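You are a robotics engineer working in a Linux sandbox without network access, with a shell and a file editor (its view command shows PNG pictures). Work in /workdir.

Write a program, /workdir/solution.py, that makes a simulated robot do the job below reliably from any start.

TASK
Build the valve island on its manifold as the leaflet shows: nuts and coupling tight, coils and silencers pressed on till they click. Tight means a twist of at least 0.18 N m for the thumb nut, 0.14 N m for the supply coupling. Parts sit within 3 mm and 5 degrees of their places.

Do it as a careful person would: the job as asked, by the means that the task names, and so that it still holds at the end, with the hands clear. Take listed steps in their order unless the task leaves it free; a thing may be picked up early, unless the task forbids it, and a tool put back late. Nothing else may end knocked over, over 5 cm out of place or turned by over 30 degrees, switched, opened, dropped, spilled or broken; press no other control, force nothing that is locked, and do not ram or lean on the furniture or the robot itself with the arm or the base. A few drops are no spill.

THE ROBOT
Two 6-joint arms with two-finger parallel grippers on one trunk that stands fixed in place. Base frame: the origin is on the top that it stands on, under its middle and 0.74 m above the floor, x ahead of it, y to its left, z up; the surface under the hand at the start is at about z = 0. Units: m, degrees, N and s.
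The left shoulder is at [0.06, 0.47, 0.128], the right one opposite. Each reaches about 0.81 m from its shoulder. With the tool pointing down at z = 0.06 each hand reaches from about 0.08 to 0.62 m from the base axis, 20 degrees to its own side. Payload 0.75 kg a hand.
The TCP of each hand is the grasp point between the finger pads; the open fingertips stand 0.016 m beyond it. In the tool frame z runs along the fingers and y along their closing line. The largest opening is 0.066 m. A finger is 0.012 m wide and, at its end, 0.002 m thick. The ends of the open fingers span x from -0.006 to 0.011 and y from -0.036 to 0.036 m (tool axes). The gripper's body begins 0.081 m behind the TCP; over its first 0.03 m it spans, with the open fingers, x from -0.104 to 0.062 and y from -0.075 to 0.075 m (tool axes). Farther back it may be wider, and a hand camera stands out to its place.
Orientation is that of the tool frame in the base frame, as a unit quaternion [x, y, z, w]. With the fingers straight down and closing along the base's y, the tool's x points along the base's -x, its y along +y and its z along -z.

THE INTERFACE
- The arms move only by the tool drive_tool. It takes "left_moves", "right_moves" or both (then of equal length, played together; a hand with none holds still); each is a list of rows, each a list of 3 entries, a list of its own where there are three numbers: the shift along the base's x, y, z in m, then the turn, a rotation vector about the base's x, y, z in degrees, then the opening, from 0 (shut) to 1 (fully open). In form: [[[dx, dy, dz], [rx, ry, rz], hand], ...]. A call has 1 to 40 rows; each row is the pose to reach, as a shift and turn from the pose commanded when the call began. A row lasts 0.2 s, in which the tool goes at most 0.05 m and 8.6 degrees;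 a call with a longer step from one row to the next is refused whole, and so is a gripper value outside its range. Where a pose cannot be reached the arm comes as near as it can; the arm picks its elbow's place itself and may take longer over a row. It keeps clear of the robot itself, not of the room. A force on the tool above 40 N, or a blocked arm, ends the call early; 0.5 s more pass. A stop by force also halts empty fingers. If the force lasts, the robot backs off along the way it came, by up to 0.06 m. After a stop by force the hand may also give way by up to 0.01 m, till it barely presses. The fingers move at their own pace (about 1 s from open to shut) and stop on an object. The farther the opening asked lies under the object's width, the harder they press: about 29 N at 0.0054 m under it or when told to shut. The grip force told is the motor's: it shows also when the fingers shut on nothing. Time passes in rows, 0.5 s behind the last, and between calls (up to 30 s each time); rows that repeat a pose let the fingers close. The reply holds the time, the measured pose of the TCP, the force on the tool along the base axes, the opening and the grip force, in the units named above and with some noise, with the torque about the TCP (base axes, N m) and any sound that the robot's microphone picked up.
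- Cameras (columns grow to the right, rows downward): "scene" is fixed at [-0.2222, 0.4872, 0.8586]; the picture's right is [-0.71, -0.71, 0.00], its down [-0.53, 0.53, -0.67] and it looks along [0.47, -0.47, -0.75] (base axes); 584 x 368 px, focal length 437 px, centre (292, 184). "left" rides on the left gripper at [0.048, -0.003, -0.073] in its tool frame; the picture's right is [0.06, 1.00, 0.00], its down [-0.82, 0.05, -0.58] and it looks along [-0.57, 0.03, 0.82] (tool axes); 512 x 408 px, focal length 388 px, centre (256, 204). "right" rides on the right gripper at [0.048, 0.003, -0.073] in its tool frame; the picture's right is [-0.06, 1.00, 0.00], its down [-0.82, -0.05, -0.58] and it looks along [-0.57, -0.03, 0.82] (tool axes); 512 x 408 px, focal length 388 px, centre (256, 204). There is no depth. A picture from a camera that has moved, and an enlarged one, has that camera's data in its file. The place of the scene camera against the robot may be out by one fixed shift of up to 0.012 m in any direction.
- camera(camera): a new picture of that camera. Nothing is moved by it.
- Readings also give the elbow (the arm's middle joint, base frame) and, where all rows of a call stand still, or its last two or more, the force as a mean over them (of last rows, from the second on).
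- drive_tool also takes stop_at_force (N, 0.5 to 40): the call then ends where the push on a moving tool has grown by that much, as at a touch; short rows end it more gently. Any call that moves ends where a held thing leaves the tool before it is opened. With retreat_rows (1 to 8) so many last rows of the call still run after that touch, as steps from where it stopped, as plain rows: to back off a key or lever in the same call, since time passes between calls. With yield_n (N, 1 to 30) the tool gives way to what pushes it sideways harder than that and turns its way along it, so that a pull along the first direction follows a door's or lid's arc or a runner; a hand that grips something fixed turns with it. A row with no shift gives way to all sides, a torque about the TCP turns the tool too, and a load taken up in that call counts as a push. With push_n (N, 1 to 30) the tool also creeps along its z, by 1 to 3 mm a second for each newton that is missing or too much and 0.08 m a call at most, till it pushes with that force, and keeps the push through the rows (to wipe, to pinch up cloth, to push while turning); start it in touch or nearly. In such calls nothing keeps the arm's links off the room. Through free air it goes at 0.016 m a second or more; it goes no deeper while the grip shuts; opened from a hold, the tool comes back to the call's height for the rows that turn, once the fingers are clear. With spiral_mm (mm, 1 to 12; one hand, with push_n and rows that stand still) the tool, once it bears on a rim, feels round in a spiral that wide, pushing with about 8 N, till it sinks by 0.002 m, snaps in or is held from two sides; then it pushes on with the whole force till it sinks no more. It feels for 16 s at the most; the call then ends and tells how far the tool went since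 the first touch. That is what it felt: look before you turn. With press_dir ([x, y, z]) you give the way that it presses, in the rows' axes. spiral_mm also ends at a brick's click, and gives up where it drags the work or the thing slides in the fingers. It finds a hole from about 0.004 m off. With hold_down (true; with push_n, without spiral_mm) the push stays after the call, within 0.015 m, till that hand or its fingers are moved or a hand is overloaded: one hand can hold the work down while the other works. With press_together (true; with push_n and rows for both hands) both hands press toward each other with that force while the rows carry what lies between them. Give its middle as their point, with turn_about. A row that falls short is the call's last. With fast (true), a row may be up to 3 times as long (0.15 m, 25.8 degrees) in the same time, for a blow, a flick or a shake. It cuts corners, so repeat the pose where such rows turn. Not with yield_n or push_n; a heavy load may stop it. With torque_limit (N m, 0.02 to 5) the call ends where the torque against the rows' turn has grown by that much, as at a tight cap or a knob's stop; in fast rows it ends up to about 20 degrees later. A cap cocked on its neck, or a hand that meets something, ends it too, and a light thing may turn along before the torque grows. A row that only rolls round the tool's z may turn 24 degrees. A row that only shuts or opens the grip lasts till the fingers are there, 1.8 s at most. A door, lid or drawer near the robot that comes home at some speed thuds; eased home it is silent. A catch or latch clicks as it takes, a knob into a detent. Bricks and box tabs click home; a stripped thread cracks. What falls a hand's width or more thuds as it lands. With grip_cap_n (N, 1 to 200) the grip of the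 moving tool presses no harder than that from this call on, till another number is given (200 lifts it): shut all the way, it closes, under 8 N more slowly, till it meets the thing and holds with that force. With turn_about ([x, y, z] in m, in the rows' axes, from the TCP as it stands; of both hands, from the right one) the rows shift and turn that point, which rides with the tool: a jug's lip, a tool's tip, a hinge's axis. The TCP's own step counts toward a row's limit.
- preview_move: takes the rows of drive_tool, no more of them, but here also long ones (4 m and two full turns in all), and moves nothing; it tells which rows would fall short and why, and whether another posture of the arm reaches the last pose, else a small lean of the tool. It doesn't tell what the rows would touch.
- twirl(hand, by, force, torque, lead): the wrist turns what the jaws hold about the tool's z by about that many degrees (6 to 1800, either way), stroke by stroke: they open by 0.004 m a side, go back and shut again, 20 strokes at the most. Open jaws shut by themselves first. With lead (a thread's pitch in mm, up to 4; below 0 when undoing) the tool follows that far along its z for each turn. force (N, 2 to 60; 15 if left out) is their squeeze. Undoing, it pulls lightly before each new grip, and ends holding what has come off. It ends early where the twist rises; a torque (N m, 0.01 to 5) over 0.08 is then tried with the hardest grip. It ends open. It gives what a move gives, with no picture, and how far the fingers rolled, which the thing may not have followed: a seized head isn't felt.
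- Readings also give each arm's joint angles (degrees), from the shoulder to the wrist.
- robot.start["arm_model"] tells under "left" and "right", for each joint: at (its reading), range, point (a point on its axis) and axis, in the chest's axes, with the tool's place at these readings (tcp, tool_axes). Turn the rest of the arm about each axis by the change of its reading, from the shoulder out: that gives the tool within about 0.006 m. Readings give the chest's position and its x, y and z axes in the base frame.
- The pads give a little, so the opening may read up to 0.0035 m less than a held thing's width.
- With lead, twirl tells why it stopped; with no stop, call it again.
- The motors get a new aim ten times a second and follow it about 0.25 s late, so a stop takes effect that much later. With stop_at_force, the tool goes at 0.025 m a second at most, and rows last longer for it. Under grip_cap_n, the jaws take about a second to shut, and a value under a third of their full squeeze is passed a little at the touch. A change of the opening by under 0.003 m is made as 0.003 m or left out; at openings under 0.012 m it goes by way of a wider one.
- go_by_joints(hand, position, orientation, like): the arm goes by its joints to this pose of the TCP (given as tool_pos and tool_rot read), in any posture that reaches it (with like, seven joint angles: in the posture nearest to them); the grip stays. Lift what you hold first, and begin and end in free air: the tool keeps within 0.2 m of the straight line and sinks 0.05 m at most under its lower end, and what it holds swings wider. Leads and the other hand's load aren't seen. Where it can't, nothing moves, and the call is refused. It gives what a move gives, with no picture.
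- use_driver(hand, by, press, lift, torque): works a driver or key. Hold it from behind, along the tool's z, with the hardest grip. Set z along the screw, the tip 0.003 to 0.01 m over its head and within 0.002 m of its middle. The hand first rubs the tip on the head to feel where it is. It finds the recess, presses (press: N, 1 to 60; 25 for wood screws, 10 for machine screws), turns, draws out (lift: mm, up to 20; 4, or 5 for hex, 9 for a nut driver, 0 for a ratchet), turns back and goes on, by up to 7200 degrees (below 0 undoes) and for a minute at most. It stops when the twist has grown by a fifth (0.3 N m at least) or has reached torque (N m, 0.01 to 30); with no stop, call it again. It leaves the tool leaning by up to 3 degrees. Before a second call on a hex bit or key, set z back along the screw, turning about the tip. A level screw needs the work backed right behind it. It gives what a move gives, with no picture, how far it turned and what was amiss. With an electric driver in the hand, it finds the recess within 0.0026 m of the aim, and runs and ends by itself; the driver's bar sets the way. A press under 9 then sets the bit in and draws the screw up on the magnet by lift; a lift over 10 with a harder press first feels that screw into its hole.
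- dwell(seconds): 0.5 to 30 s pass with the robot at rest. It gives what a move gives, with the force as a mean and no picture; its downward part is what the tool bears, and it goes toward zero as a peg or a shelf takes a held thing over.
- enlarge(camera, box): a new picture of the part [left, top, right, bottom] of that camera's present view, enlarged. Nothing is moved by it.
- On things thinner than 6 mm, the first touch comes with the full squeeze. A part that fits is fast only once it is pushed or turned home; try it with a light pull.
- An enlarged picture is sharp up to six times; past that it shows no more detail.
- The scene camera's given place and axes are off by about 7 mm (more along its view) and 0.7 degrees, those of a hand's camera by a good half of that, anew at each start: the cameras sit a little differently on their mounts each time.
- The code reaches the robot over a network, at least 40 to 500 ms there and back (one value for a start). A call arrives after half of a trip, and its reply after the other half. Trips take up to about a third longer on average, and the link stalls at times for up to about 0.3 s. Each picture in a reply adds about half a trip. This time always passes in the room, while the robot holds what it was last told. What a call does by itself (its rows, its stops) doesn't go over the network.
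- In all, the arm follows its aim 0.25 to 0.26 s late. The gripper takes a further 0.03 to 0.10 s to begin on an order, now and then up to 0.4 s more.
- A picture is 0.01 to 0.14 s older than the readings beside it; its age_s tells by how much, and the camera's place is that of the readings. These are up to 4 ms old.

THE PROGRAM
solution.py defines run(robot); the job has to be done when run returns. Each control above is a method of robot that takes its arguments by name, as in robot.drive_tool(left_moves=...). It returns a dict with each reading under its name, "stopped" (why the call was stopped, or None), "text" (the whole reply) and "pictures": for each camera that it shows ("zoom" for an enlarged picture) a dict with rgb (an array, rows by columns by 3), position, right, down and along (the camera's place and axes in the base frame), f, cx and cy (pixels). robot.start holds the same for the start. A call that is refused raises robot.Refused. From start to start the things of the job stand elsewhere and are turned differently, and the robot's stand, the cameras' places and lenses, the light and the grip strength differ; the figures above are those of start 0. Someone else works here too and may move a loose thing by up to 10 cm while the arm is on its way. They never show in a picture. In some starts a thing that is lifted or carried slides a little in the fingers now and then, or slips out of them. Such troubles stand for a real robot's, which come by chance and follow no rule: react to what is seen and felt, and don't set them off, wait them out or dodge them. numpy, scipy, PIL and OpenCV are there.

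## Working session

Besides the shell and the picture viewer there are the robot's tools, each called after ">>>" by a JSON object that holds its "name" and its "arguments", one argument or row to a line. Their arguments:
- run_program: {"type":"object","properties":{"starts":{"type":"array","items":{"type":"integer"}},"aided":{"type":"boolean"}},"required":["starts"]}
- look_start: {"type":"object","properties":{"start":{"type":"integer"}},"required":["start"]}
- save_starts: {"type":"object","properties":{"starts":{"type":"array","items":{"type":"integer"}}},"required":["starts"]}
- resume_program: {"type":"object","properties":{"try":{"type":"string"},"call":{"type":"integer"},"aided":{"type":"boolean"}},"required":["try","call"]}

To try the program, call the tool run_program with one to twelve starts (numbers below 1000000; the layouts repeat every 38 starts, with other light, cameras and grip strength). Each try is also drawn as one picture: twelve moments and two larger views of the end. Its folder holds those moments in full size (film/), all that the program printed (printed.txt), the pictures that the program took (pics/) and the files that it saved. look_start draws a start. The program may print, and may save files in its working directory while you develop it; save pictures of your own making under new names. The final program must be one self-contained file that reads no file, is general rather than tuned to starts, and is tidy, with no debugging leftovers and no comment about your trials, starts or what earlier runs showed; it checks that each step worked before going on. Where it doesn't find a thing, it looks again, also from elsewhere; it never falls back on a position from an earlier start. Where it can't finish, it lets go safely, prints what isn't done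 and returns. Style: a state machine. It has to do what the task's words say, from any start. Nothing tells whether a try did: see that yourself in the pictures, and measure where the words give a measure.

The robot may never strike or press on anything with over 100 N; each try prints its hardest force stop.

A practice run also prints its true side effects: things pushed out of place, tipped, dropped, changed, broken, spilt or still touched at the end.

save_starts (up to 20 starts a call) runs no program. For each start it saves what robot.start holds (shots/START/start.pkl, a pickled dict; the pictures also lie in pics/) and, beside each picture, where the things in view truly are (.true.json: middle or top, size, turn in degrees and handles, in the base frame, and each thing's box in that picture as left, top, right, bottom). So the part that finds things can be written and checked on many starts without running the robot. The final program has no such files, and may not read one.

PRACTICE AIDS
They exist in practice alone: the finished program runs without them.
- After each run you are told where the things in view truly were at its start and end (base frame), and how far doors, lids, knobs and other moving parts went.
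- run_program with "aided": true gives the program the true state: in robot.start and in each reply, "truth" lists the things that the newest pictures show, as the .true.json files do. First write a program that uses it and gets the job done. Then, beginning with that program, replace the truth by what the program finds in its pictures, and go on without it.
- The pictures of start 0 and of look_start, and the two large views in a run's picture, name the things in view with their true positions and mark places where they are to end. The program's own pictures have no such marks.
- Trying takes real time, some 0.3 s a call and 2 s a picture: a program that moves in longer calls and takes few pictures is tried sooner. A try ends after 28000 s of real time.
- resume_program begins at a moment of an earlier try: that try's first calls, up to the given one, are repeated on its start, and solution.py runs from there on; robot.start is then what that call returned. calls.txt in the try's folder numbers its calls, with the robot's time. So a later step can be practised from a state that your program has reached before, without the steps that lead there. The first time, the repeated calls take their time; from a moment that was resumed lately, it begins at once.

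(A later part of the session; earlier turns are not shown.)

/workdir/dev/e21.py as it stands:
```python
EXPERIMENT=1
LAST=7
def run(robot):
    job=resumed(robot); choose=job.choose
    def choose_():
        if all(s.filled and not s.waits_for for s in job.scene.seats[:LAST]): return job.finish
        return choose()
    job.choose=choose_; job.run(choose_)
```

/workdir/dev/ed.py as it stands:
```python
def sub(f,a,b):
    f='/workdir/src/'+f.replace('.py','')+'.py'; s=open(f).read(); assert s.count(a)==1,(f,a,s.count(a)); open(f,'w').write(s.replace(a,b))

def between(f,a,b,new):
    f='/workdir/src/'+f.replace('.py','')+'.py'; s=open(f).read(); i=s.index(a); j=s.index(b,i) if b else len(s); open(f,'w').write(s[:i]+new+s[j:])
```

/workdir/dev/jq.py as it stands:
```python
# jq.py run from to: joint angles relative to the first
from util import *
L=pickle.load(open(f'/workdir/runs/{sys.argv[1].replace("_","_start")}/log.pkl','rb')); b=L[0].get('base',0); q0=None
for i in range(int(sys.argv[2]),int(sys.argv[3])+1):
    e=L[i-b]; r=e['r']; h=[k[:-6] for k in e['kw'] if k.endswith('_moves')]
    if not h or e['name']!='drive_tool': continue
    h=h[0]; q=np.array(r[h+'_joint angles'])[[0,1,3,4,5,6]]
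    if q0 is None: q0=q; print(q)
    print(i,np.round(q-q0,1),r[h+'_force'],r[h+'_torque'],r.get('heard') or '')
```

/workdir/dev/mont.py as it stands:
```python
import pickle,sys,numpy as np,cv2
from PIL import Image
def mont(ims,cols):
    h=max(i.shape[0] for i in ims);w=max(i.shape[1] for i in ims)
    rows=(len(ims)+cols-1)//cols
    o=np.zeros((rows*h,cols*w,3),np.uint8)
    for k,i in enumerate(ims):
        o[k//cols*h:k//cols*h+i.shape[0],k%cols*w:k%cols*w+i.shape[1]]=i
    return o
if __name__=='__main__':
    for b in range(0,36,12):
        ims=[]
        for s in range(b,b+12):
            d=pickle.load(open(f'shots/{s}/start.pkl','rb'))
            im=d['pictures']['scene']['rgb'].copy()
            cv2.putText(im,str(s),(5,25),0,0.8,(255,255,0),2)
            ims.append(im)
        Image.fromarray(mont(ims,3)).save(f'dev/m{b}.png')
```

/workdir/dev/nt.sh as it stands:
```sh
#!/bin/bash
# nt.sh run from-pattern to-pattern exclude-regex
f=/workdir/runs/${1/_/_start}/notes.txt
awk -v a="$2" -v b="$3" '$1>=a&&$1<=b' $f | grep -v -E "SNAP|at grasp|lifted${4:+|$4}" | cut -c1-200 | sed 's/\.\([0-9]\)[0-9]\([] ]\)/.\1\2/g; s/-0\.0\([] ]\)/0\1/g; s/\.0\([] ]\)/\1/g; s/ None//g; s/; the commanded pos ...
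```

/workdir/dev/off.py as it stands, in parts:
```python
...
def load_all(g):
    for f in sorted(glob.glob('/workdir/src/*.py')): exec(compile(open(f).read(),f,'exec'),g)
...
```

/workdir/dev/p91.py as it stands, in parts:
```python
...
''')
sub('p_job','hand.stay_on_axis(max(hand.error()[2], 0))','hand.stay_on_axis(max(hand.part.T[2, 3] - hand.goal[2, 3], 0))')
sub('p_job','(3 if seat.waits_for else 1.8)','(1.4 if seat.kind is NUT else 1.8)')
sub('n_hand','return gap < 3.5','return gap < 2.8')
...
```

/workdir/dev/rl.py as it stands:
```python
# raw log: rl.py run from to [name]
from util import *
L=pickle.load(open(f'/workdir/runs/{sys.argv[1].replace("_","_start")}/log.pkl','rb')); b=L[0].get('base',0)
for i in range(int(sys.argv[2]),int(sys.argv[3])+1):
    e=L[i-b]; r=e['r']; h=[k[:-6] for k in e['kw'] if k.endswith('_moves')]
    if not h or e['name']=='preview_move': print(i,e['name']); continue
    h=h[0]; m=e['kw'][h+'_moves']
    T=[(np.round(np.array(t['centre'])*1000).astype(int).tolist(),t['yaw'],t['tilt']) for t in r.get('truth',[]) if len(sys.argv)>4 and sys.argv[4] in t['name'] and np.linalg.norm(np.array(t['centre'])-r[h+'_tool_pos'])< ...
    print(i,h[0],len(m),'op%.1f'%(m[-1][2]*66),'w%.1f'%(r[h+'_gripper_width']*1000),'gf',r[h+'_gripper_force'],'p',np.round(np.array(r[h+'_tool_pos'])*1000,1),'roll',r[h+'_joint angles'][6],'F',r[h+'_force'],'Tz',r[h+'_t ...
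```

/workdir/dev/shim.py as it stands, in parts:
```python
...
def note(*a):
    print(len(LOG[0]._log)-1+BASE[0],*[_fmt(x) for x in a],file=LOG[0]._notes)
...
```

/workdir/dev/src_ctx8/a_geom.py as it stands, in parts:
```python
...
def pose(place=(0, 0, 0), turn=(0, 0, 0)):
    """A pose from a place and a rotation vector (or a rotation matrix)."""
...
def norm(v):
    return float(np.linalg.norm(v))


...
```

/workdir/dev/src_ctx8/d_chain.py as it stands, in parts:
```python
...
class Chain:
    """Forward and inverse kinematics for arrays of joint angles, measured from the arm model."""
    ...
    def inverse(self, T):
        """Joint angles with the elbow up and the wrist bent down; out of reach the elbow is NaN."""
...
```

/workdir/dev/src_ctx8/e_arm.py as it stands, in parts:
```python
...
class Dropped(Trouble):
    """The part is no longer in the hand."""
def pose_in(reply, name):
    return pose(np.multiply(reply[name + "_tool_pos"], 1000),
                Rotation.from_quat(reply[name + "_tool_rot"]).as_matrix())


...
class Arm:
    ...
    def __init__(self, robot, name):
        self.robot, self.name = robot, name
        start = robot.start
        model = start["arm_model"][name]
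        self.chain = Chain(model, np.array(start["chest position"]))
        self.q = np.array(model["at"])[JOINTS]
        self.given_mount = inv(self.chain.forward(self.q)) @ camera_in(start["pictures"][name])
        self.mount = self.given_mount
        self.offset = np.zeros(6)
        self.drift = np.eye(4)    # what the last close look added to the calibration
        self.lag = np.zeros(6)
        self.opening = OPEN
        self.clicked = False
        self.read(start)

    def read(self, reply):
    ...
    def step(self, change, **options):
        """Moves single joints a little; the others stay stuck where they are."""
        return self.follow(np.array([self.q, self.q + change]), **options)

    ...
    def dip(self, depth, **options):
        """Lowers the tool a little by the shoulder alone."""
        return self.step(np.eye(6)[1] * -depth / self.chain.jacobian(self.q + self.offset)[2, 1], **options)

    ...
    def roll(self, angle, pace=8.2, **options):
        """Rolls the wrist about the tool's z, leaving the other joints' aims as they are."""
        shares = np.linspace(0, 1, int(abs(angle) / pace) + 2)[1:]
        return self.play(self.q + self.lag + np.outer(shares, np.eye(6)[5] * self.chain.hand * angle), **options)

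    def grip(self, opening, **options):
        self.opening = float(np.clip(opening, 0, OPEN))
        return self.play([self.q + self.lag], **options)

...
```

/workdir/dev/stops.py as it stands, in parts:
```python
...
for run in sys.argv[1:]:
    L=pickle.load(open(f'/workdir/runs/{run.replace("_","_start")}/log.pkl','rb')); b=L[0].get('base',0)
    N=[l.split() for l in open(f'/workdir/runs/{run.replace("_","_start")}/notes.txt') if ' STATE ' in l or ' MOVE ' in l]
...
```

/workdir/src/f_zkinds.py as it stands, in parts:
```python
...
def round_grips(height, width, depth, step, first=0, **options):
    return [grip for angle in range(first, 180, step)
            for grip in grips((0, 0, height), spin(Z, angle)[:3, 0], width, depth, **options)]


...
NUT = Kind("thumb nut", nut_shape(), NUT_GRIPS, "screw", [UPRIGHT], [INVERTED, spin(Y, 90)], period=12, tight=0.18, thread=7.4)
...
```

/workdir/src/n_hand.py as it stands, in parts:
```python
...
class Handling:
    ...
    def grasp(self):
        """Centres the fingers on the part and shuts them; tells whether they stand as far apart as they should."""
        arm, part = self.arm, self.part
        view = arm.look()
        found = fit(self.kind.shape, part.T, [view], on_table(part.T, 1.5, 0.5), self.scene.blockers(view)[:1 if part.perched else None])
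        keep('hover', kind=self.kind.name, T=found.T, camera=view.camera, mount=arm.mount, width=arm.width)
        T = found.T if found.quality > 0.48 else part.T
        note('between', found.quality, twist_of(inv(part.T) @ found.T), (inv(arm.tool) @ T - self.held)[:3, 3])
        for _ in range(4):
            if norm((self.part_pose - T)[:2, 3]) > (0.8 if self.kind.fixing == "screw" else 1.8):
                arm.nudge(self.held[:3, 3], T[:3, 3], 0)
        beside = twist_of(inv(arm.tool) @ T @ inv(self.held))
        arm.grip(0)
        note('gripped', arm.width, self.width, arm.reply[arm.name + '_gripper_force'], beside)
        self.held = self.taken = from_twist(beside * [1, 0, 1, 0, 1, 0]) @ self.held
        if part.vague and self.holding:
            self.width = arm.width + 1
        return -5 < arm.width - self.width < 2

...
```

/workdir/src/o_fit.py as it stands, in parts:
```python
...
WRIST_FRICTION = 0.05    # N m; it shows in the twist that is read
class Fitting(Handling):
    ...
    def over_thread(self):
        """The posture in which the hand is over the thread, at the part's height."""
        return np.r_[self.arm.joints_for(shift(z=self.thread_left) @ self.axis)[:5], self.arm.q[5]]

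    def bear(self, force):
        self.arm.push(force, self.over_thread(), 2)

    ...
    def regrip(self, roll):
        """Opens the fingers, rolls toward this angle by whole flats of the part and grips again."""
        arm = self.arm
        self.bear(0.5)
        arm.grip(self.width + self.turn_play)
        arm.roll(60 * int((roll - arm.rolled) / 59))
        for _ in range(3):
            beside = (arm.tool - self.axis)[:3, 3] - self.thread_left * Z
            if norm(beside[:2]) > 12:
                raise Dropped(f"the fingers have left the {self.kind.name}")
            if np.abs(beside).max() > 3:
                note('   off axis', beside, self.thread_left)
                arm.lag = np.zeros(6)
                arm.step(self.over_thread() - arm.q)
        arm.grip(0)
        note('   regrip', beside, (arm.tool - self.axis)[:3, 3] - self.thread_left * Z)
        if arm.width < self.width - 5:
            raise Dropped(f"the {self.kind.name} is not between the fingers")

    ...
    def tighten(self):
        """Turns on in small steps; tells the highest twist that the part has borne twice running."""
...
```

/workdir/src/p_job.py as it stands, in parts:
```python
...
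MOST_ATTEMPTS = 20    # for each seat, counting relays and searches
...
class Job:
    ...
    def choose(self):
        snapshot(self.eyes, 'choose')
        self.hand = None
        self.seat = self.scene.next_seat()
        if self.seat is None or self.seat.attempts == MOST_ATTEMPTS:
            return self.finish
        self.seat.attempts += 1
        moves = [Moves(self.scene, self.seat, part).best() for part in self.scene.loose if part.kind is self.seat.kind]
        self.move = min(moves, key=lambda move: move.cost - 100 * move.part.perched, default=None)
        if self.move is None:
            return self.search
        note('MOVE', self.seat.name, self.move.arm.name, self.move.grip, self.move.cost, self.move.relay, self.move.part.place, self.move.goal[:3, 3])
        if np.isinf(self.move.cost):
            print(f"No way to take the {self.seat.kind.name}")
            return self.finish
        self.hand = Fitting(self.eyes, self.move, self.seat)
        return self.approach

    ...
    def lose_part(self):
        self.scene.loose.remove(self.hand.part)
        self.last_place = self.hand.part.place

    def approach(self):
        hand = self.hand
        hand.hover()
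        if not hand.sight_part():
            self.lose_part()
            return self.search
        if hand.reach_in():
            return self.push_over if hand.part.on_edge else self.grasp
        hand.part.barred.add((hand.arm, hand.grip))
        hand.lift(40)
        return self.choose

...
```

```bash
cd /workdir/dev && for r in "504 508" "535 539" "565 569" "598 604" "463 469"; do python3 rl.py 033_12 $r nut | cut -c1-150; done; python3 jq.py 033_12 504 508;  python3 jq.py 033_12 598 604; python3 jq.py 032_12 320 327
```

```text
504 l 1 op0.0 w24.2 gf 28.2 p [277.3  32.   98. ] roll -108.3 F [1.2, 2.0, 4.7] Tz 0.21 [([277, 28, 86], -156.0, 0)]  
505 l 3 op0.0 w24.2 gf 28.1 p [277.3  32.   98. ] roll -107.9 F [-2.9, 5.5, 2.0] Tz -0.04 [([277, 28, 86], -156.0, 0)]  
506 l 3 op0.0 w24.2 gf 28.6 p [277.3  32.   98. ] roll -107.9 F [-2.6, 5.6, 2.0] Tz -0.03 [([277, 28, 86], -156.0, 0)]  
507 l 1 op42.0 w42.1 gf 0.1 p [276.8  31.7  97.6] roll -107.6 F [-3.3, 5.3, -0.5] Tz -0.06 [([277, 28, 86], -156.0, 0)]  
508 l 30 op42.0 w40.0 gf 0.0 p [248.5  18.7  93.4] roll 131.4 F [-13.0, -8.3, 3.9] Tz -0.27 [([277, 28, 86], -156.0, 0)]  
535 l 1 op0.0 w24.2 gf 28.1 p [275.7  32.3  96.6] roll -140.2 F [-0.1, 1.7, 5.7] Tz 0.15 [([277, 28, 86], 172.0, 0)]  
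536 l 3 op0.0 w24.2 gf 28.1 p [275.7  32.3  96.7] roll -139.9 F [-0.1, 1.2, 4.5] Tz -0.07 [([277, 28, 86], 173.0, 0)]  
537 l 3 op0.0 w24.2 gf 27.8 p [275.7  32.3  96.7] roll -139.3 F [-0.3, 0.6, 4.6] Tz -0.08 [([277, 28, 86], 173.0, 0)]  
538 l 1 op42.0 w42.4 gf 0.1 p [275.5  32.2  96.5] roll -139.0 F [-1.1, 0.9, 1.3] Tz -0.02 [([277, 28, 86], 173.0, 0)]  
539 l 37 op42.0 w41.3 gf 0.1 p [247.9  10.7  96.3] roll 157.4 F [-6.3, -26.9, -5.4] Tz -0.91 [([277, 28, 86], 170.0, 0)]  
565 l 1 op0.0 w24.7 gf 28.1 p [274.6  32.7  98.1] roll -142.8 F [-0.8, 1.4, 7.2] Tz 0.28 [([277, 28, 86], 115.0, 0)]  
566 l 3 op0.0 w24.7 gf 28.3 p [274.7  32.7  98.2] roll -142.7 F [-0.8, 2.4, 4.9] Tz -0.04 [([277, 28, 86], 115.0, 0)]  
567 l 3 op0.0 w24.7 gf 27.8 p [274.7  32.7  98.2] roll -142.6 F [-2.7, 4.6, 4.4] Tz -0.05 [([277, 28, 86], 115.0, 0)]  
568 l 1 op42.0 w41.6 gf 0.0 p [274.7  33.1  96.7] roll -142.1 F [-2.4, 3.5, -1.4] Tz 0.01 [([277, 28, 86], 115.0, 0)]  
569 l 37 op42.0 w41.1 gf 0.1 p [252.   12.   95.6] roll 154.7 F [-4.8, -22.5, -8.3] Tz -0.81 [([277, 28, 86], 129.0, 0)]  
598 l 1 op0.0 w24.2 gf 28.1 p [275.8  31.8 100.9] roll -147.6 F [0.2, 0.4, 6.5] Tz 0.14 [([277, 28, 86], 75.0, 0)]  
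599 l 3 op0.0 w24.2 gf 28.4 p [275.8  31.8 100.9] roll -147.4 F [0.3, 1.5, 4.0] Tz -0.06 [([277, 28, 86], 75.0, 0)]  
600 l 3 op0.0 w24.2 gf 28.0 p [275.8  31.8 100.9] roll -147.1 F [-1.4, 4.4, 2.3] Tz -0.03 [([277, 28, 86], 76.0, 0)]  
601 l 1 op42.0 w42.4 gf 0.1 p [275.4  31.6 100.8] roll -146.8 F [-1.7, 1.5, 0.3] Tz -0.03 [([277, 28, 86], 76.0, 0)]  
602 l 37 op42.0 w42.4 gf 0.0 p [274.9  32.2  97.2] roll 153.3 F [-2.0, 4.7, -0.5] Tz 0.05 [([277, 28, 86], 76.0, 0)]  
603 l 4 op42.0 w42.4 gf 0.0 p [275.6  30.3 102.9] roll 153.4 F [-3.9, 6.9, -2.0] Tz 0.04 [([277, 28, 86], 76.0, 0)]  
604 l 1 op0.0 w24.2 gf 28.1 p [276.4  30.4 102.9] roll 153.3 F [-3.5, 3.7, 0.5] Tz -0.04 [([277, 28, 86], 76.0, 0)]  
463 r 1 op0.0 w24.4 gf 28.0 p [ 278.5 -162.3   98.2] roll 161.7 F [1.6, 1.5, 3.0] Tz 0.27 [([277, -168, 83], 123.0, 0)]  
464 r 3 op0.0 w24.4 gf 28.5 p [ 278.5 -162.3   98.2] roll 161.2 F [0.2, -0.1, 2.3] Tz -0.09 [([277, -168, 83], 124.0, 0)]  
465 r 3 op0.0 w24.4 gf 27.8 p [ 278.5 -162.3   98.2] roll 160.7 F [-0.4, -0.8, -0.4] Tz -0.09 [([277, -168, 83], 124.0, 0)]  
466 r 1 op42.0 w42.4 gf 0.1 p [ 278.3 -162.5   98.2] roll 160.5 F [-0.5, -1.3, -0.2] Tz -0.05 [([277, -168, 83], 124.0, 0)]  
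467 r 37 op42.0 w42.4 gf 0.1 p [ 277.5 -163.3   94.9] roll -139.8 F [-1.3, -1.2, -0.6] Tz 0.02 [([277, -168, 83], 124.0, 0)]  
468 r 4 op42.0 w42.4 gf 0.1 p [ 278.4 -163.6   98.8] roll -140.2 F [0.0, 0.7, -1.1] Tz 0.01 [([277, -168, 83], 124.0, 0)]  
469 r 1 op0.0 w24.4 gf 28.2 p [ 278.4 -163.4   98.9] roll -140.3 F [-3.0, -2.5, -0.6] Tz 0.02 [([277, -168, 83], 124.0, 0)]  
[  62.3   28.9   73.5    3.2   78.  -108.3]
504 [0. 0. 0. 0. 0. 0.] [1.2, 2.0, 4.7] [0.2, 0.07, 0.21] 
505 [ 0.1  0.1 -0.1 -0.1  0.1  0.4] [-2.9, 5.5, 2.0] [-0.17, -0.12, -0.04] 
506 [ 0.1  0.1 -0.1 -0.1  0.1  0.4] [-2.6, 5.6, 2.0] [-0.17, -0.15, -0.03] 
507 [ 0.1  0.2 -0.1  0.1  0.1  0.7] [-3.3, 5.3, -0.5] [-0.06, -0.05, -0.06] 
508 [  2.7   0.2   0.6   2.7  -0.8 239.7] [-13.0, -8.3, 3.9] [-0.09, 0.06, -0.27] 
[  62.8   29.7   71.6    2.4   80.5 -147.6]
598 [0. 0. 0. 0. 0. 0.] [0.2, 0.4, 6.5] [0.11, -0.01, 0.14] 
599 [0.  0.  0.  0.  0.  0.2] [0.3, 1.5, 4.0] [0.06, -0.09, -0.06] 
600 [0.  0.  0.  0.  0.  0.5] [-1.4, 4.4, 2.3] [-0.1, -0.11, -0.03] 
601 [0.  0.  0.  0.2 0.  0.8] [-1.7, 1.5, 0.3] [-0.02, -0.04, -0.03] 
602 [  0.1   0.1   0.5   0.   -0.5 300.9] [-2.0, 4.7, -0.5] [-0.01, 0.0, 0.05] 
603 [  0.    0.1  -0.6   0.2   0.3 301. ] [-3.9, 6.9, -2.0] [-0.09, -0.04, 0.04] 
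604 [  0.    0.1  -0.6   0.2   0.3 300.9] [-3.5, 3.7, 0.5] [-0.1, -0.14, -0.04] 
[  62.3   30.    71.4    3.6   80.7 -164. ]
320 [0. 0. 0. 0. 0. 0.] [-4.2, 6.1, -0.4] [-0.09, -0.08, -0.01] 
321 [0. 0. 0. 0. 0. 0.] [-2.7, 4.2, -0.7] [-0.02, -0.08, -0.01] 
322 [  0.2   0.    0.1  -0.7  -0.1 300.1] [-1.1, 0.3, 1.2] [0.12, 0.04, -0.02] 
323 [  0.2   0.    0.1  -0.7  -0.1 300.3] [-3.7, 5.4, -0.4] [-0.12, -0.1, 0.02] 
324 [ 0.1  0.2  0.  -0.2 -0.1  0.2] [-4.8, 7.0, -0.4] [0.0, -0.22, 0.06] 
325 [ 0.1  0.2  0.  -0.2  0.   0. ] [-4.0, 6.3, 0.2] [0.02, -0.22, 0.04] 
326 [ 0.   0.2  0.  -0.2 -0.2  0. ] [-0.9, 0.5, 0.7] [0.11, 0.11, 0.0] 
327 [  2.5   0.2   0.5   1.3  -1.4 298.7] [-8.6, -10.5, -6.3] [0.08, 0.26, -0.29] 
```

```bash
cd /workdir/dev && cat > t93.py <<'EOF'
from off import *
load_all(globals())
run=sys.argv[1]; L=pickle.load(open(f'/workdir/runs/{run.replace("_","_start")}/log.pkl','rb'))
st=L[0]['r']; ch={h:Chain(st['arm_model'][h],np.array(st['chest position'])) for h in('left','right')}
cmd={h:pose_in(st,h) for h in ch}; a,b=int(sys.argv[2]),int(sys.argv[3]); seen=set()
for i,e in enumerate(L):
    if e['name']!='drive_tool': continue
    h=[k[:-6] for k in e['kw'] if k.endswith('_moves')][0]; row=e['kw'][h+'_moves'][-1]; r=e['r']
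    cmd[h]=pose(cmd[h][:3,3]+np.array(row[0])*1000,pose(turn=row[1])[:3,:3]@cmd[h][:3,:3])
    if r['stopped']: cmd[h]=pose_in(r,h)
    d=ch[h].inverse(cmd[h])-ch[h].inverse(pose_in(r,h))
    if a<=i<=b: print(i,h[0],len(e['kw'][h+'_moves']),np.round(d,2),r[h+'_force'],'STOP' if r['stopped'] else '')
    if i==b: print(re.sub(r'\s+',' ',r['text'])[:600] if 0 else '',list(r.keys()))
EOF
python3 t93.py 032_12 300 330; python3 t93.py 032_12 478 496
```

```text
301 l 8 [ 0.33 -0.19 -0.48 -0.78 -0.33  0.35] [-0.2, -0.4, -1.3] 
304 l 4 [ 0.35 -0.13 -0.56 -1.14 -0.54  0.41] [-0.8, 1.3, -1.2] 
305 l 5 [ 0.33  0.3  -0.72 -1.01 -0.16  0.31] [1.8, -3.1, 0.4] 
306 l 5 [ 0.37  1.57  0.02 -1.22 -0.48  0.5 ] [1.0, -2.7, 16.2] 
307 l 21 [-0.32  0.34  1.9   0.55 -2.89 -1.32] [-2.3, 2.7, 5.7] 
308 l 3 [-0.4  -3.19  1.19  0.81 -3.66 -0.63] [-4.1, 9.9, -19.4] 
309 l 3 [-0.41  0.15  2.27  0.74 -3.46 -0.93] [-3.1, 4.1, 9.0] 
310 l 3 [-0.41 -0.66  1.89  0.77 -3.48 -0.86] [-3.0, 6.3, 1.1] 
311 l 1 [-0.37 -0.7   2.09  0.69 -3.55 -0.81] [-2.9, 6.0, -0.6] 
312 l 37 [-0.68  0.14  0.36  1.57 -1.4  -0.7 ] [0.4, -0.5, 1.6] 
313 l 1 [-0.7   0.11  0.39  1.41 -1.61 -0.86] [-2.6, 3.7, 1.6] 
314 l 37 [-0.45 -0.65  1.48  0.92 -2.89 -1.28] [-2.2, 1.5, -0.3] 
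315 l 3 [-0.42 -0.67  1.72  0.85 -3.2  -0.78] [-1.1, 1.8, 0.2] 
316 l 1 [-0.43 -0.7   1.74  0.85 -3.2  -0.79] [-0.8, 0.9, 0.4] 
317 l 37 [-0.61  0.23  0.37  1.55 -1.62 -0.69] [-1.8, 2.2, -0.2] 
318 l 1 [-0.64  0.16  0.35  1.42 -1.63 -0.86] [-1.2, 4.9, 1.0] 
319 l 37 [-0.35 -0.67  1.6   0.61 -3.19 -1.21] [-2.7, 4.8, 0.0] 
320 l 3 [-0.39 -0.68  1.83  0.7  -3.49 -0.65] [-4.2, 6.1, -0.4] 
321 l 1 [-0.38 -0.71  1.89  0.7  -3.52 -0.65] [-2.7, 4.2, -0.7] 
322 l 37 [-0.61  0.22  0.08  1.41 -1.42 -0.74] [-1.1, 0.3, 1.2] 
323 l 1 [-0.62  0.23  0.07  1.41 -1.41 -0.75] [-3.7, 5.4, -0.4] 
324 l 37 [-0.49 -0.84  1.62  0.88 -3.26 -1.18] [-4.8, 7.0, -0.4] 
325 l 3 [-0.45 -0.87  1.87  0.81 -3.58 -0.78] [-4.0, 6.3, 0.2] 
326 l 1 [-0.46 -0.82  1.8   0.86 -3.3  -0.69] [-0.9, 0.5, 0.7] 
327 l 37 [-2.97  0.07 -0.09 -0.62 -0.38  0.56] [-8.6, -10.5, -6.3] 
328 l 1 [-2.52 -0.1   0.38 -0.45 -0.33 -0.59] [-5.6, -13.2, 0.5] 
329 l 1 [-1.69 -0.03  0.41  0.67 -0.2  -0.4 ] [0.4, -3.2, 1.0] 
330 l 8 [-0.53 -0.39  0.19  1.33 -1.28 -0.94] [-0.6, -0.7, -1.1] 
 ['stopped', 'text', 'clock', 'left_tool_pos', 'left_tool_rot', 'left_force', 'left_torque', 'left_gripper_width', 'left_gripper_force', 'left_joint angles', 'left_elbow', 'right_tool_pos', 'right_tool_rot', 'right_force', 'right_torque', 'right_gripper_width', 'right_gripper_force', 'right_joint angles', 'right_elbow', "left joints allow a turn about the tool's z of", 'chest position', 'chest axes', 'truth', 'pictures']
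478 l 1 [-0.22 -0.23 -0.19  0.86 -0.74 -0.7 ] [0.0, 1.7, -0.9] 
479 l 3 [-0.21 -2.05 -0.9   0.92 -0.62 -0.69] [1.9, -3.4, -8.0] 
480 l 3 [-0.25  1.27  0.2   0.86 -0.37 -0.82] [2.1, -3.4, 12.6] 
481 l 17 [0. 0. 0. 0. 0. 0.] [-0.2, 0.7, -0.7] STOP
482 l 3 [-0.07  0.65  0.16  0.12 -0.25 -0.62] [-1.1, -0.8, 9.6] 
483 l 1 [-0.    0.64  0.17 -0.04 -0.29 -1.43] [-1.4, 1.6, 7.7] 
484 l 1 [ 0.08  0.66  0.12 -0.24 -0.23 -1.43] [1.8, -2.2, 8.0] 
485 l 1 [ 0.17  0.68  0.08 -0.45 -0.21 -1.21] [0.5, -0.6, 7.0] 
486 l 1 [ 0.2   0.65  0.11 -0.51 -0.28 -1.23] [0.7, -0.6, 7.9] 
487 l 1 [ 0.25  0.66  0.08 -0.63 -0.25 -0.99] [-0.2, 0.1, 7.9] 
488 l 1 [ 0.28  0.61  0.14 -0.7  -0.35 -0.78] [-1.7, 1.9, 6.4] 
489 l 1 [ 0.36  0.49  0.33 -0.86 -0.58 -0.62] [-2.5, 1.9, 5.1] 
490 l 1 [ 0.39  0.44  0.41 -0.93 -0.7  -0.72] [-2.0, 2.6, 5.9] 
491 l 1 [ 0.41  0.36  0.52 -0.99 -0.84 -0.68] [-1.8, 1.9, 6.5] 
492 l 3 [ 0.4   0.39  0.47 -0.96 -0.78  0.3 ] [-1.4, 4.4, 2.3] 
493 l 1 [ 0.39  0.43  0.33 -0.94 -0.51  0.18] [-1.9, 4.5, -1.2] 
494 l 37 [ 0.33 -0.69  1.64 -1.35 -2.21  0.59] [-1.5, 2.7, -0.2] 
495 l 4 [ 0.62 -0.88  2.16 -1.24 -2.6   0.19] [1.1, -2.2, 1.4] 
496 l 1 [ 0.42 -0.74  1.81 -1.46 -2.29  0.22] [0.0, -2.2, 8.7] 
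 ['stopped', 'text', 'clock', 'left_tool_pos', 'left_tool_rot', 'left_force', 'left_mean force', 'left_torque', 'left_gripper_width', 'left_gripper_force', 'left_joint angles', 'left_elbow', 'right_tool_pos', 'right_tool_rot', 'right_force', 'right_mean force', 'right_torque', 'right_gripper_width', 'right_gripper_force', 'right_joint angles', 'right_elbow', "left joints allow a turn about the tool's z of", 'chest position', 'chest axes', 'truth', 'pictures']
```

```bash
cd /workdir/dev && cat > t94.py <<'EOF'
from util import *
rows=[]
for d in sorted(glob.glob('/workdir/runs/03[123]_*')):
    try: L=pickle.load(open(d+'/log.pkl','rb'))
    except Exception: continue
    b=L[0].get('base',0); last={}; since=0
    for i,e in enumerate(L):
        if e['name']!='drive_tool': continue
        h=[k[:-6] for k in e['kw'] if k.endswith('_moves')][0]; m=e['kw'][h+'_moves']; r=e['r']
        if r['stopped']: since=0
        if e['kw'].get('torque_limit') is None and len(m)>=25 and m[-1][2]*66>30 and np.abs(np.array([x[0] for x in m])).max()<1e-4 and h in last:
            p=last[h]; dq=(np.array(r[h+'_joint angles'])-p[h+'_joint angles'])[[0,1,3,4,5]]
            dp=(np.array(r[h+'_tool_pos'])-p[h+'_tool_pos'])*1000
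            since+=1
            print(d[-11:].strip('/'),i+b,h[0],'n',since,'dq',np.round(dq,1),'dp',np.round(dp,1),'F0',p[h+'_force'],'F1',r[h+'_force'])
        last[h]=r
EOF
python3 t94.py > o1.txt; wc -l o1.txt; awk '$5==1' o1.txt | cut -c1-140 | head -40; echo; awk '$5>1' o1.txt | cut -c1-140 | shuf -n 25 --random-source=o0.txt
```

```text
133 o1.txt
031_start20 435 l n 1 dq [ 0.   0.   0.6 -0.1 -0.1] dp [ 0.   2.3 -3.6] F0 [-0.4, 1.5, -0.2] F1 [-1.4, 6.4, -0.9]
031_start20 698 r n 1 dq [-0.2  0.1 -0.2 -0.6  0.1] dp [ 3.5 -0.7  0.6] F0 [0.1, 2.0, 0.7] F1 [0.8, 0.6, -0.3]
031_start32 438 l n 1 dq [0.1 0.1 0.4 0.  0.2] dp [-1.8  2.4 -2.2] F0 [-0.6, -1.2, 0.0] F1 [-1.1, 0.9, 0.5]
031_start35 360 l n 1 dq [0.  0.  0.1 0.1 0.4] dp [-1.4  1.4 -0.6] F0 [1.6, -0.8, 0.4] F1 [-1.0, 1.2, 0.4]
032_start11 335 r n 1 dq [ 0.   0.   0.4 -0.3 -0.1] dp [ 0.  -1.8 -2. ] F0 [2.2, 2.6, 1.8] F1 [0.6, 1.7, 0.4]
032_start11 472 r n 1 dq [1.4 0.  0.5 2.  1.1] dp [-19.1   3.6  -1.8] F0 [0.2, 0.4, -0.3] F1 [-17.3, -5.5, 5.6]
032_start12 312 l n 1 dq [ 0.3  0.   0.3 -0.8 -0.4] dp [ 0.4  0.2 -1.8] F0 [-2.9, 6.0, -0.6] F1 [0.4, -0.5, 1.6]
032_start12 361 l n 1 dq [ 0.1  0.1 -0.3 -0.4 -0.3] dp [ 1.7 -1.8  0.4] F0 [-2.2, 5.0, -0.6] F1 [-2.3, 5.5, 0.8]
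032_start12 494 l n 1 dq [ 0.2  0.   0.5  0.  -0.5] dp [-1.9 -0.5 -2.9] F0 [-1.9, 4.5, -1.2] F1 [-1.5, 2.7, -0.2]
032_start13 330 l n 1 dq [ 0.   0.1  0.1  0.  -0.2] dp [ 0.3 -0.8 -0.8] F0 [-2.1, 2.7, -0.3] F1 [-0.6, 0.5, -0.1]
032_start13 450 r n 1 dq [-0.2  0.   0.5  0.5  0.1] dp [-2.  -3.  -2.7] F0 [0.1, -1.1, -0.7] F1 [-0.2, 0.2, 0.5]
032_start14 299 l n 1 dq [0.1 0.1 0.  0.  0. ] dp [-0.8  0.3 -1.2] F0 [0.7, -0.9, 0.9] F1 [-1.5, 1.1, 0.1]
032_start14 337 l n 1 dq [ 0.2  0.1 -0.1 -0.2  0.3] dp [-1.1  0.1  0. ] F0 [-0.5, 0.9, 0.2] F1 [-0.2, 1.8, 0.5]
032_start14 478 l n 1 dq [ 2.3  0.1  0.4  1.9 -0.7] dp [-23.  -11.6  -2.1] F0 [-2.3, 3.5, -0.3] F1 [-13.2, -6.5, 0.7]
032_start5 247 l n 1 dq [-0.2  0.   0.2  0.3 -0.4] dp [ 0.1  0.3 -1.7] F0 [0.4, 0.1, -0.3] F1 [0.3, 1.7, -0.7]
032_start5 393 r n 1 dq [-0.2  0.   0.1  0.5  0.2] dp [-0.8 -0.8 -1. ] F0 [1.7, 3.0, 1.4] F1 [-2.2, -5.3, -1.2]
032_start5 459 l n 1 dq [ 2.9  0.   0.2  2.3 -1.3] dp [-21.5 -16.8  -1.1] F0 [-0.7, -1.3, -0.9] F1 [-14.9, -12.5, 0.8]
032_start8 267 l n 1 dq [ 0.   0.   0.  -0.2  0.3] dp [-0.7  0.6 -0.5] F0 [-0.5, 0.1, -1.3] F1 [-2.2, 2.2, -0.1]
033_start12 426 r n 1 dq [ 0.1  0.   0.   0.  -0.3] dp [ 0.4  1.  -0.4] F0 [-2.7, -4.1, -1.7] F1 [-1.2, -1.2, -0.5]
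033_start12 467 r n 1 dq [-0.2  0.   0.7  0.3 -0.9] dp [-0.8 -0.8 -3.3] F0 [-0.5, -1.3, -0.2] F1 [-1.3, -1.2, -0.6]
033_start12 508 l n 1 dq [ 2.6  0.   0.7  2.6 -0.9] dp [-28.3 -13.   -4.2] F0 [-3.3, 5.3, -0.5] F1 [-13.0, -8.3, 3.9]
033_start12 539 l n 1 dq [ 3.1  0.2 -0.2  2.6 -2. ] dp [-27.6 -21.5  -0.2] F0 [-1.1, 0.9, 1.3] F1 [-6.3, -26.9, -5.4]
033_start12 569 l n 1 dq [ 2.5  0.5 -0.5  2.4 -2.1] dp [-22.7 -21.1  -1.1] F0 [-2.4, 3.5, -1.4] F1 [-4.8, -22.5, -8.3]
033_start12 602 l n 1 dq [ 0.1  0.1  0.5 -0.2 -0.5] dp [-0.5  0.6 -3.6] F0 [-1.7, 1.5, 0.3] F1 [-2.0, 4.7, -0.5]

032_start5 414 r n 5 dq [-0.1  0.   0.3  0.  -0.2] dp [ 0.3 -0.7 -1.7] F0 [2.3, 3.0, 0.9] F1 [1.5, 1.2, 1.5]
032_start12 430 r n 3 dq [ 0.   0.1  0.   0.  -0.1] dp [-0.1  0.1 -0.4] F0 [0.4, 0.9, 1.3] F1 [1.9, 1.8, 1.8]
032_start8 282 l n 4 dq [ 0.   0.   0.1 -0.2  0. ] dp [ 0.2  0.9 -0.4] F0 [0.3, 0.2, 0.9] F1 [0.6, 0.7, -0.1]
031_start35 380 l n 5 dq [ 0.   0.   0.1 -0.1 -0.1] dp [ 0.1  0.1 -0.6] F0 [1.7, -1.7, 1.8] F1 [0.1, 0.3, 1.7]
032_start8 297 l n 7 dq [-0.1  0.   0.   0.   0.1] dp [ 0.1  0.9 -0.1] F0 [1.3, -1.9, -0.4] F1 [-0.9, 1.3, -1.2]
032_start12 327 l n 4 dq [ 2.5  0.   0.5  1.5 -1.2] dp [-23.  -13.1  -1.8] F0 [-0.9, 0.5, 0.7] F1 [-8.6, -10.5, -6.3]
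033_start12 431 r n 2 dq [0.  0.1 0.1 0.  0. ] dp [-0.2 -0.1 -0.4] F0 [0.5, 0.4, 1.3] F1 [0.3, 1.0, 0.9]
031_start20 464 l n 6 dq [ 0.1  0.3 -0.4 -0.2  0.4] dp [-0.4  0.1 -0.4] F0 [-1.8, 2.8, -0.2] F1 [-1.8, 4.5, 0.0]
032_start12 317 l n 2 dq [ 0.2  0.  -0.1 -0.6  0.1] dp [0.7 0.7 0.8] F0 [-0.8, 0.9, 0.4] F1 [-1.8, 2.2, -0.2]
032_start8 352 r n 8 dq [ 0.1  0.1 -0.2  0.1  0.6] dp [-1.3 -0.4  0.4] F0 [0.1, 0.4, 1.1] F1 [-1.5, -4.8, -1.6]
032_start5 419 r n 6 dq [ 0.   0.   0.1 -0.2  0. ] dp [ 0.  -0.9 -0.9] F0 [-0.5, -1.1, 0.2] F1 [-1.5, -1.0, -0.2]
032_start12 435 r n 4 dq [ 0.   0.1  0.   0.1 -0.2] dp [ 0.2  0.6 -0.4] F0 [0.4, 1.0, 0.6] F1 [0.9, 2.4, 1.6]
031_start20 661 r n 12 dq [-0.2  0.   0.2  0.2 -0.1] dp [-0.8 -0.5 -0.7] F0 [-0.6, -1.9, -1.0] F1 [-1.7, -1.5, 0.3]
032_start14 418 r n 6 dq [ 0.   0.   0.1 -0.1  0. ] dp [-0.2 -0.7  0. ] F0 [0.3, 0.5, -0.3] F1 [0.2, 0.2, -0.9]
031_start20 651 r n 10 dq [-0.1  0.   0.1  0.4  0. ] dp [-0.9 -0.3 -0.4] F0 [0.1, 0.5, 0.4] F1 [-0.3, 0.1, -0.3]
031_start20 666 r n 13 dq [ 0.   0.   0.   0.  -0.2] dp [0.2 0.9 0. ] F0 [-1.3, -3.4, -1.2] F1 [-1.6, -0.7, -0.6]
032_start11 346 r n 3 dq [0.  0.1 0.2 0.  0. ] dp [ 0.3 -0.5 -0.9] F0 [0.5, 0.4, 1.0] F1 [0.0, -0.1, 0.7]
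032_start12 455 r n 8 dq [ 0.   0.   0.1  0.  -0.2] dp [ 0.1  0.2 -0.5] F0 [-1.0, -1.5, -0.8] F1 [0.8, 0.7, -0.3]
032_start8 292 l n 6 dq [ 0.  -0.1  0.1 -0.2  0. ] dp [ 0.1  0.6 -0.3] F0 [0.6, -0.1, 0.2] F1 [0.9, 0.1, 0.3]
032_start13 345 l n 4 dq [ 0.   0.  -0.1 -0.2  0. ] dp [0.6 0.4 0.1] F0 [-2.1, 1.3, -1.0] F1 [0.3, 1.3, -0.7]
032_start8 272 l n 2 dq [ 0.1  0.   0.1 -0.1 -0.2] dp [ 0.  -0.2 -0.6] F0 [0.4, -2.3, 0.6] F1 [0.6, -2.3, 0.3]
032_start11 341 r n 2 dq [-0.1  0.   0.   0.   0.3] dp [ 0.4 -1.1 -0.2] F0 [0.9, 2.4, 2.7] F1 [1.7, 2.0, 1.8]
033_start12 451 r n 6 dq [ 0.   0.   0.1 -0.1 -0.1] dp [ 0.  -0.2 -0.4] F0 [-0.1, -0.9, 0.0] F1 [-2.1, -1.7, -0.6]
031_start32 568 r n 12 dq [ 0.1  0.   0.1 -0.3 -0.2] dp [ 0.2  0.  -0.4] F0 [-1.4, -1.4, -0.7] F1 [0.5, -0.1, -1.2]
032_start14 428 r n 8 dq [ 0.   0.   0.  -0.1  0. ] dp [-0.2 -0.2 -0.3] F0 [0.8, 1.1, 1.2] F1 [-0.5, -1.6, -1.0]
```

```bash
cd /workdir/dev && cat > p93.py <<'EOF'
from ed import *
between('o_fit','''        arm.roll(60 * int((roll''','''        arm.grip(0)
        note('   regrip\'''','''        if self.kind is NUT:    # the fingertips must pass over the bar, though the arm sags as it rolls
            arm.dip(-6)
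        arm.roll(60 * int((roll - arm.rolled) / 59))
        for _ in range(3):
            beside = (arm.tool - self.axis)[:3, 3] - self.thread_left * Z
            if norm(beside[:2]) > 12:
                raise Dropped(f"the fingers have left the {self.kind.name}")
            if norm(beside[:2]) > 3.5:
                note('   off axis', beside, self.thread_left)
                arm.lag = np.zeros(6)
                arm.step(self.over_thread() - arm.q)
            elif not -1.5 < beside[2] < 2.5:
                note('   height', beside)
                arm.dip(beside[2] - 0.5)
''')
sub('o_fit',"note('   regrip', beside, (arm.tool","note('   regrip', (arm.tool")
sub('f_zkinds','round_grips(10, 26, 5.5, 30, tilts=[0], pad=0)','round_grips(10, 26, 4, 30, tilts=[0], pad=0)')
sub('o_fit','''WRIST_FRICTION = 0.05    # N m; it shows in the twist that is read
''','''WRIST_FRICTION = 0.05    # N m; it shows in the twist that is read
TWIST_MARGIN = 0.06
''')
sub('o_fit','enough = self.kind.tight + WRIST_FRICTION + 0.04','enough = self.kind.tight + WRIST_FRICTION + TWIST_MARGIN')
sub('o_fit','if borne > self.kind.tight + 0.04:','if borne > self.kind.tight + TWIST_MARGIN:')
sub('o_fit','''                self.bear(0.5)
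                borne = self.tighten()
                self.bear(0.5)
''','''                self.bear(0.5)
                borne = self.tighten()
                self.bear(0.5)
''')
sub('p_job','''            print(f"No way to take the {self.seat.kind.name}")
            return self.finish
''','''            print(f"No way to take the {self.seat.kind.name} as it seems to lie")
            self.seat.attempts = min(self.seat.attempts + 3, MOST_ATTEMPTS)
            self.lose(self.move.part)
            return self.search
''')
sub('p_job','''    def lose_part(self):
        self.scene.loose.remove(self.hand.part)
        self.last_place = self.hand.part.place
''','''    def lose(self, part):
        self.scene.loose.remove(part)
        self.last_place = part.place
''')
s=open('/workdir/src/p_job.py').read().replace('self.lose_part()','self.lose(self.hand.part)'); open('/workdir/src/p_job.py','w').write(s)
EOF
python3 p93.py; grep -c . o0.txt; grep -v "^ok" o0.txt | cut -c1-150; awk '{for(i=1;i<=NF;i++) if($i=="clear") print $(i+1)}' o0.txt | sort -n | uniq -c | tr '\n' ';'; cd .. && ./build.sh dev/e21.py runs/032_start12/snap_370.pkl
```

```text
379
      4 3;      7 5;     11 8;     27 12;     25 16;     38 24;     55 32;    212 99;
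```

>>> {"name": "resume_program", "arguments": {
  "try": "032_start12",
  "call": 370,
  "aided": true
}}

```text
start 12: the program ran to its end; ended at 1299 s after 187 calls; force stops 0; side effects: none; picture: runs/034_start12/film.png
truly, at the start (base frame, m): silver air valve middle [0.143, 0.175, 0.03], turned -50.0 degrees; red air valve middle [0.244, 0.349, 0.03], turned 5.0 degrees; silver air valve middle [0.383, -0.063, 0.03], turned 31.0 degrees; blanking block middle [0.536, 0.237, 0.015], turned 104.0 degrees; clamp bar middle [0.38, 0.27, 0.005], turned 1.0 degrees; thumb nut middle [0.391, 0.443, 0.008], turned -145.0 degrees; thumb nut middle [0.398, 0.021, 0.008], turned 57.0 degrees; solenoid coil middle [0.211, -0.504, 0.014], turned 172.0 degrees; solenoid coil middle [0.281, -0.272, 0.014], turned 29.0 degrees; solenoid coil middle [0.174, -0.158, 0.014], turned 101.0 degrees; exhaust silencer middle [0.178, -0.225, 0.009], turned 55.0 degrees; exhaust silencer middle [0.235, -0.228, 0.009], turned 157.0 degrees; supply coupling middle [0.11, -0.284, 0.012], turned 137.0 degrees; leaflet middle [0.548, -0.081, 0.133], turned -85.0 degrees
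truly, at the end (base frame, m): silver air valve middle [0.295, -0.127, 0.074], turned -90.0 degrees; red air valve middle [0.295, -0.051, 0.074], turned -90.0 degrees; silver air valve middle [0.295, -0.013, 0.074], turned -90.0 degrees; blanking block middle [0.295, -0.089, 0.059], turned -90.0 degrees; clamp bar middle [0.277, -0.07, 0.071], turned -90.0 degrees; thumb nut middle [0.277, 0.028, 0.084], turned 15.0 degrees; thumb nut middle [0.277, -0.168, 0.083], turned 80.0 degrees; solenoid coil middle [0.211, -0.504, 0.014], turned 172.0 degrees; solenoid coil middle [0.281, -0.272, 0.014], turned 29.0 degrees; solenoid coil middle [0.174, -0.158, 0.014], turned 101.0 degrees; exhaust silencer middle [0.178, -0.225, 0.009], turned 55.0 degrees; exhaust silencer middle [0.235, -0.228, 0.009], turned 157.0 degrees; supply coupling middle [0.11, -0.284, 0.012], turned 137.0 degrees
Not done: coil on station 1, coil on station 2, coil on station 4, silencer 1, silencer 2, supply coupling
```

```bash
cd /workdir/dev; ./nt.sh 034_12 405 700 "island|held|error|hover|close|reached|between|STATE" | cut -c1-120 | awk '/TRUE/{printf " | %s\n",$5" "$6; next} {printf "%s%s",(p?"\n":""),$0; p=1}' | grep -v "^$"; grep -c . o0.txt; grep -v "^ok" o0.txt | cut -c1-150
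```

```text
411 gripped 24.4 26 28.1 [-0.3 -0.5 -0.2 0 0.2 -6]
412 sector (-164 164) 16
420 aligned (0 0) [-0.5 -0.2 14 0 0.4 0.2] 3
421 dipped [0.8 0.1 5.9 0.3 -0.8 0.3] | 91] 166
422 pushed [0.8 0.1 5.8 0.3 -0.9 0.3] | 91] 166
423 stroke 168.8 [0.8 -0.7 5.1 -1.2 -3.3] 6.8 -0.02x 24.2 | 90] -2
424 pulled 0.1 [0.7 -0.5 5.2 -1.3 -3.2 -168.8] (-0.2 -0.3 -16.70) | 90] -2
429    height [0.5 0.4 4.6]
431    regrip [0.7 0.3 2.4]
432 stroke 300.7 [1 -0.4 6.9 -3.2 -3.9] 5.7 0.03x 24.2 | 89] 57
436    height [1 -1.9 4.6]
438    regrip [-0.6 0.2 2.3]
439 stroke 298.4 [1.7 0.5 6 -2.5 -1.9] 4.7 0.01x 24.2 | 88] 119
443    height [-2.3 -0.3 6.4]
444    height [-3.2 -0.9 3.8]
446    regrip [-4 -0.1 0.7]
447 stroke 298.3 [3.9 2.5 3 -2.2 -1] 3.7 0.08x 24.4 | 87] 179
451    off axis [-1.9 -3.8 -1.5] 3.70
453    regrip [0.4 0.6 1.8]
454 stroke 299.6 [1.3 0 3.4 -0.8 -2.7] 2.6 0.04x 24.2 | 86] -121
458    height [0 1.6 8.8]
459    height [0.1 1.7 2.8]
460    height [-0.5 1.7 -1.7]
462    regrip [0.7 0.8 -1.1]
463 stroke 300.2 [1.1 -0.1 0 0.2 -3.1] 1.6 0.01x 24.2 | 85] -62
467    height [1 0.5 5]
469    regrip [1.4 0.9 0.4]
470 stroke 298.6 [0.7 -0.7 0.3 -0.5 -2.9] 0.5 0.05x 24.2 | 84] -1
474    height [0.3 2.3 6.6]
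475    height [-0.4 1.2 4.2]
477    regrip [0.5 0.9 0.4]
478 stroke 269.2 [1.1 0.2 -0.7 0.4 -2.3] 0 -0.15x 24.2 STOP | 83] 89
483 tighten (0.14x 0.28x 0.32x 0.34x) 24.4 | 83] 75
486 released [0.9 -0.5 -1.1 -0.6 -2.7 -153]
490 inspect thumb nut 2 0.5 0.8 [0 -0.3 -1 1.7 -0.5 -2.1] (0.8 0.8 0.1 0.1 0.22) | 83] 77
490 MOVE thumb nut 1 left 4 0 False [276.7 28.7] [276.7 28.7 76]
503 gripped 25 26 28.1 [0.3 -0.1 -0.6 0.4 0.4 -4.3]
503 sector (-164 164) 16
504 pulled 0.1 [0 0.2 2.3 2.2 -0.3 -59.5] (-1.1 3.8 -13.80) | 86] -87
506 stroke 73.8 [-0.6 0.3 1.3 2.4 1] 1 -0.12x 25 STOP | 86] -159
514 tighten (0.15x 0.09x 0.10x 0.13x 0.11x 0.13x 0.11x) 25 | 86] 169
520    regrip [0.5 1.7 2]
521 stroke 72.2 [1.3 1.4 4.1 0 -1.7] 0.7 -0.15x 24.4 STOP | 86] 108
531 tighten (0.16x 0.14x 0.15x 0.15x 0.17x 0.14x 0.17x 0.22x 0.21x) 24.4 | 86] 67
536    height [2.5 0.3 5]
538    regrip [0.4 0.5 0]
539 stroke 311.2 [0.9 0.6 1.6 3.2 2.1] 0 0.19x 24.2 | 85] 121
543    height [1.7 0.9 8.8]
545    regrip [0.4 1.2 1.4]
546 stroke 99.5 [0.5 0.7 2 1.3 -1.7] 0 -0.03x 24.7 STOP | 84] 22
549 tighten (0.34x 0.31x) 24.7 | 84] 15
552 released [0.3 1 1.9 1.1 -1.4 23.8]
556 inspect thumb nut 1 0.6 0.8 [0.3 -0.1 0 0.2 2.3 -2.9] (0.8 0.8 0.6 0.2 0.27) | 84] 15
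481
```

```bash
cd /workdir/dev && pkill -f t92.py; cat > p94.py <<'EOF'
from ed import *
between('o_fit','''            if norm(beside[:2]) > 3.5:''','''        arm.grip(0)
        note('   regrip\'''','''            if norm(beside - 0.5 * Z) > 3:
                note('   off axis', beside, self.thread_left)
                arm.lag = np.zeros(6)
                arm.step(self.over_thread() - arm.q)
''')
EOF
python3 p94.py; cd .. && ./build.sh "" && sed -n '/def regrip/,/def on_thread/p' src/o_fit.py
```

```text
    def regrip(self, roll):
        """Opens the fingers, rolls toward this angle by whole flats of the part and grips again."""
        arm = self.arm
        self.bear(0.5)
        arm.grip(self.width + self.turn_play)
        if self.kind is NUT:    # the fingertips must pass over the bar, though the arm sags as it rolls
            arm.dip(-6)
        arm.roll(60 * int((roll - arm.rolled) / 59))
        for _ in range(3):
            beside = (arm.tool - self.axis)[:3, 3] - self.thread_left * Z
            if norm(beside[:2]) > 12:
                raise Dropped(f"the fingers have left the {self.kind.name}")
            if norm(beside - 0.5 * Z) > 3:
                note('   off axis', beside, self.thread_left)
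                arm.lag = np.zeros(6)
                arm.step(self.over_thread() - arm.q)
        arm.grip(0)
        note('   regrip', (arm.tool - self.axis)[:3, 3] - self.thread_left * Z)
        if arm.width < self.width - 5:
            raise Dropped(f"the {self.kind.name} is not between the fingers")

    def on_thread(self):
```

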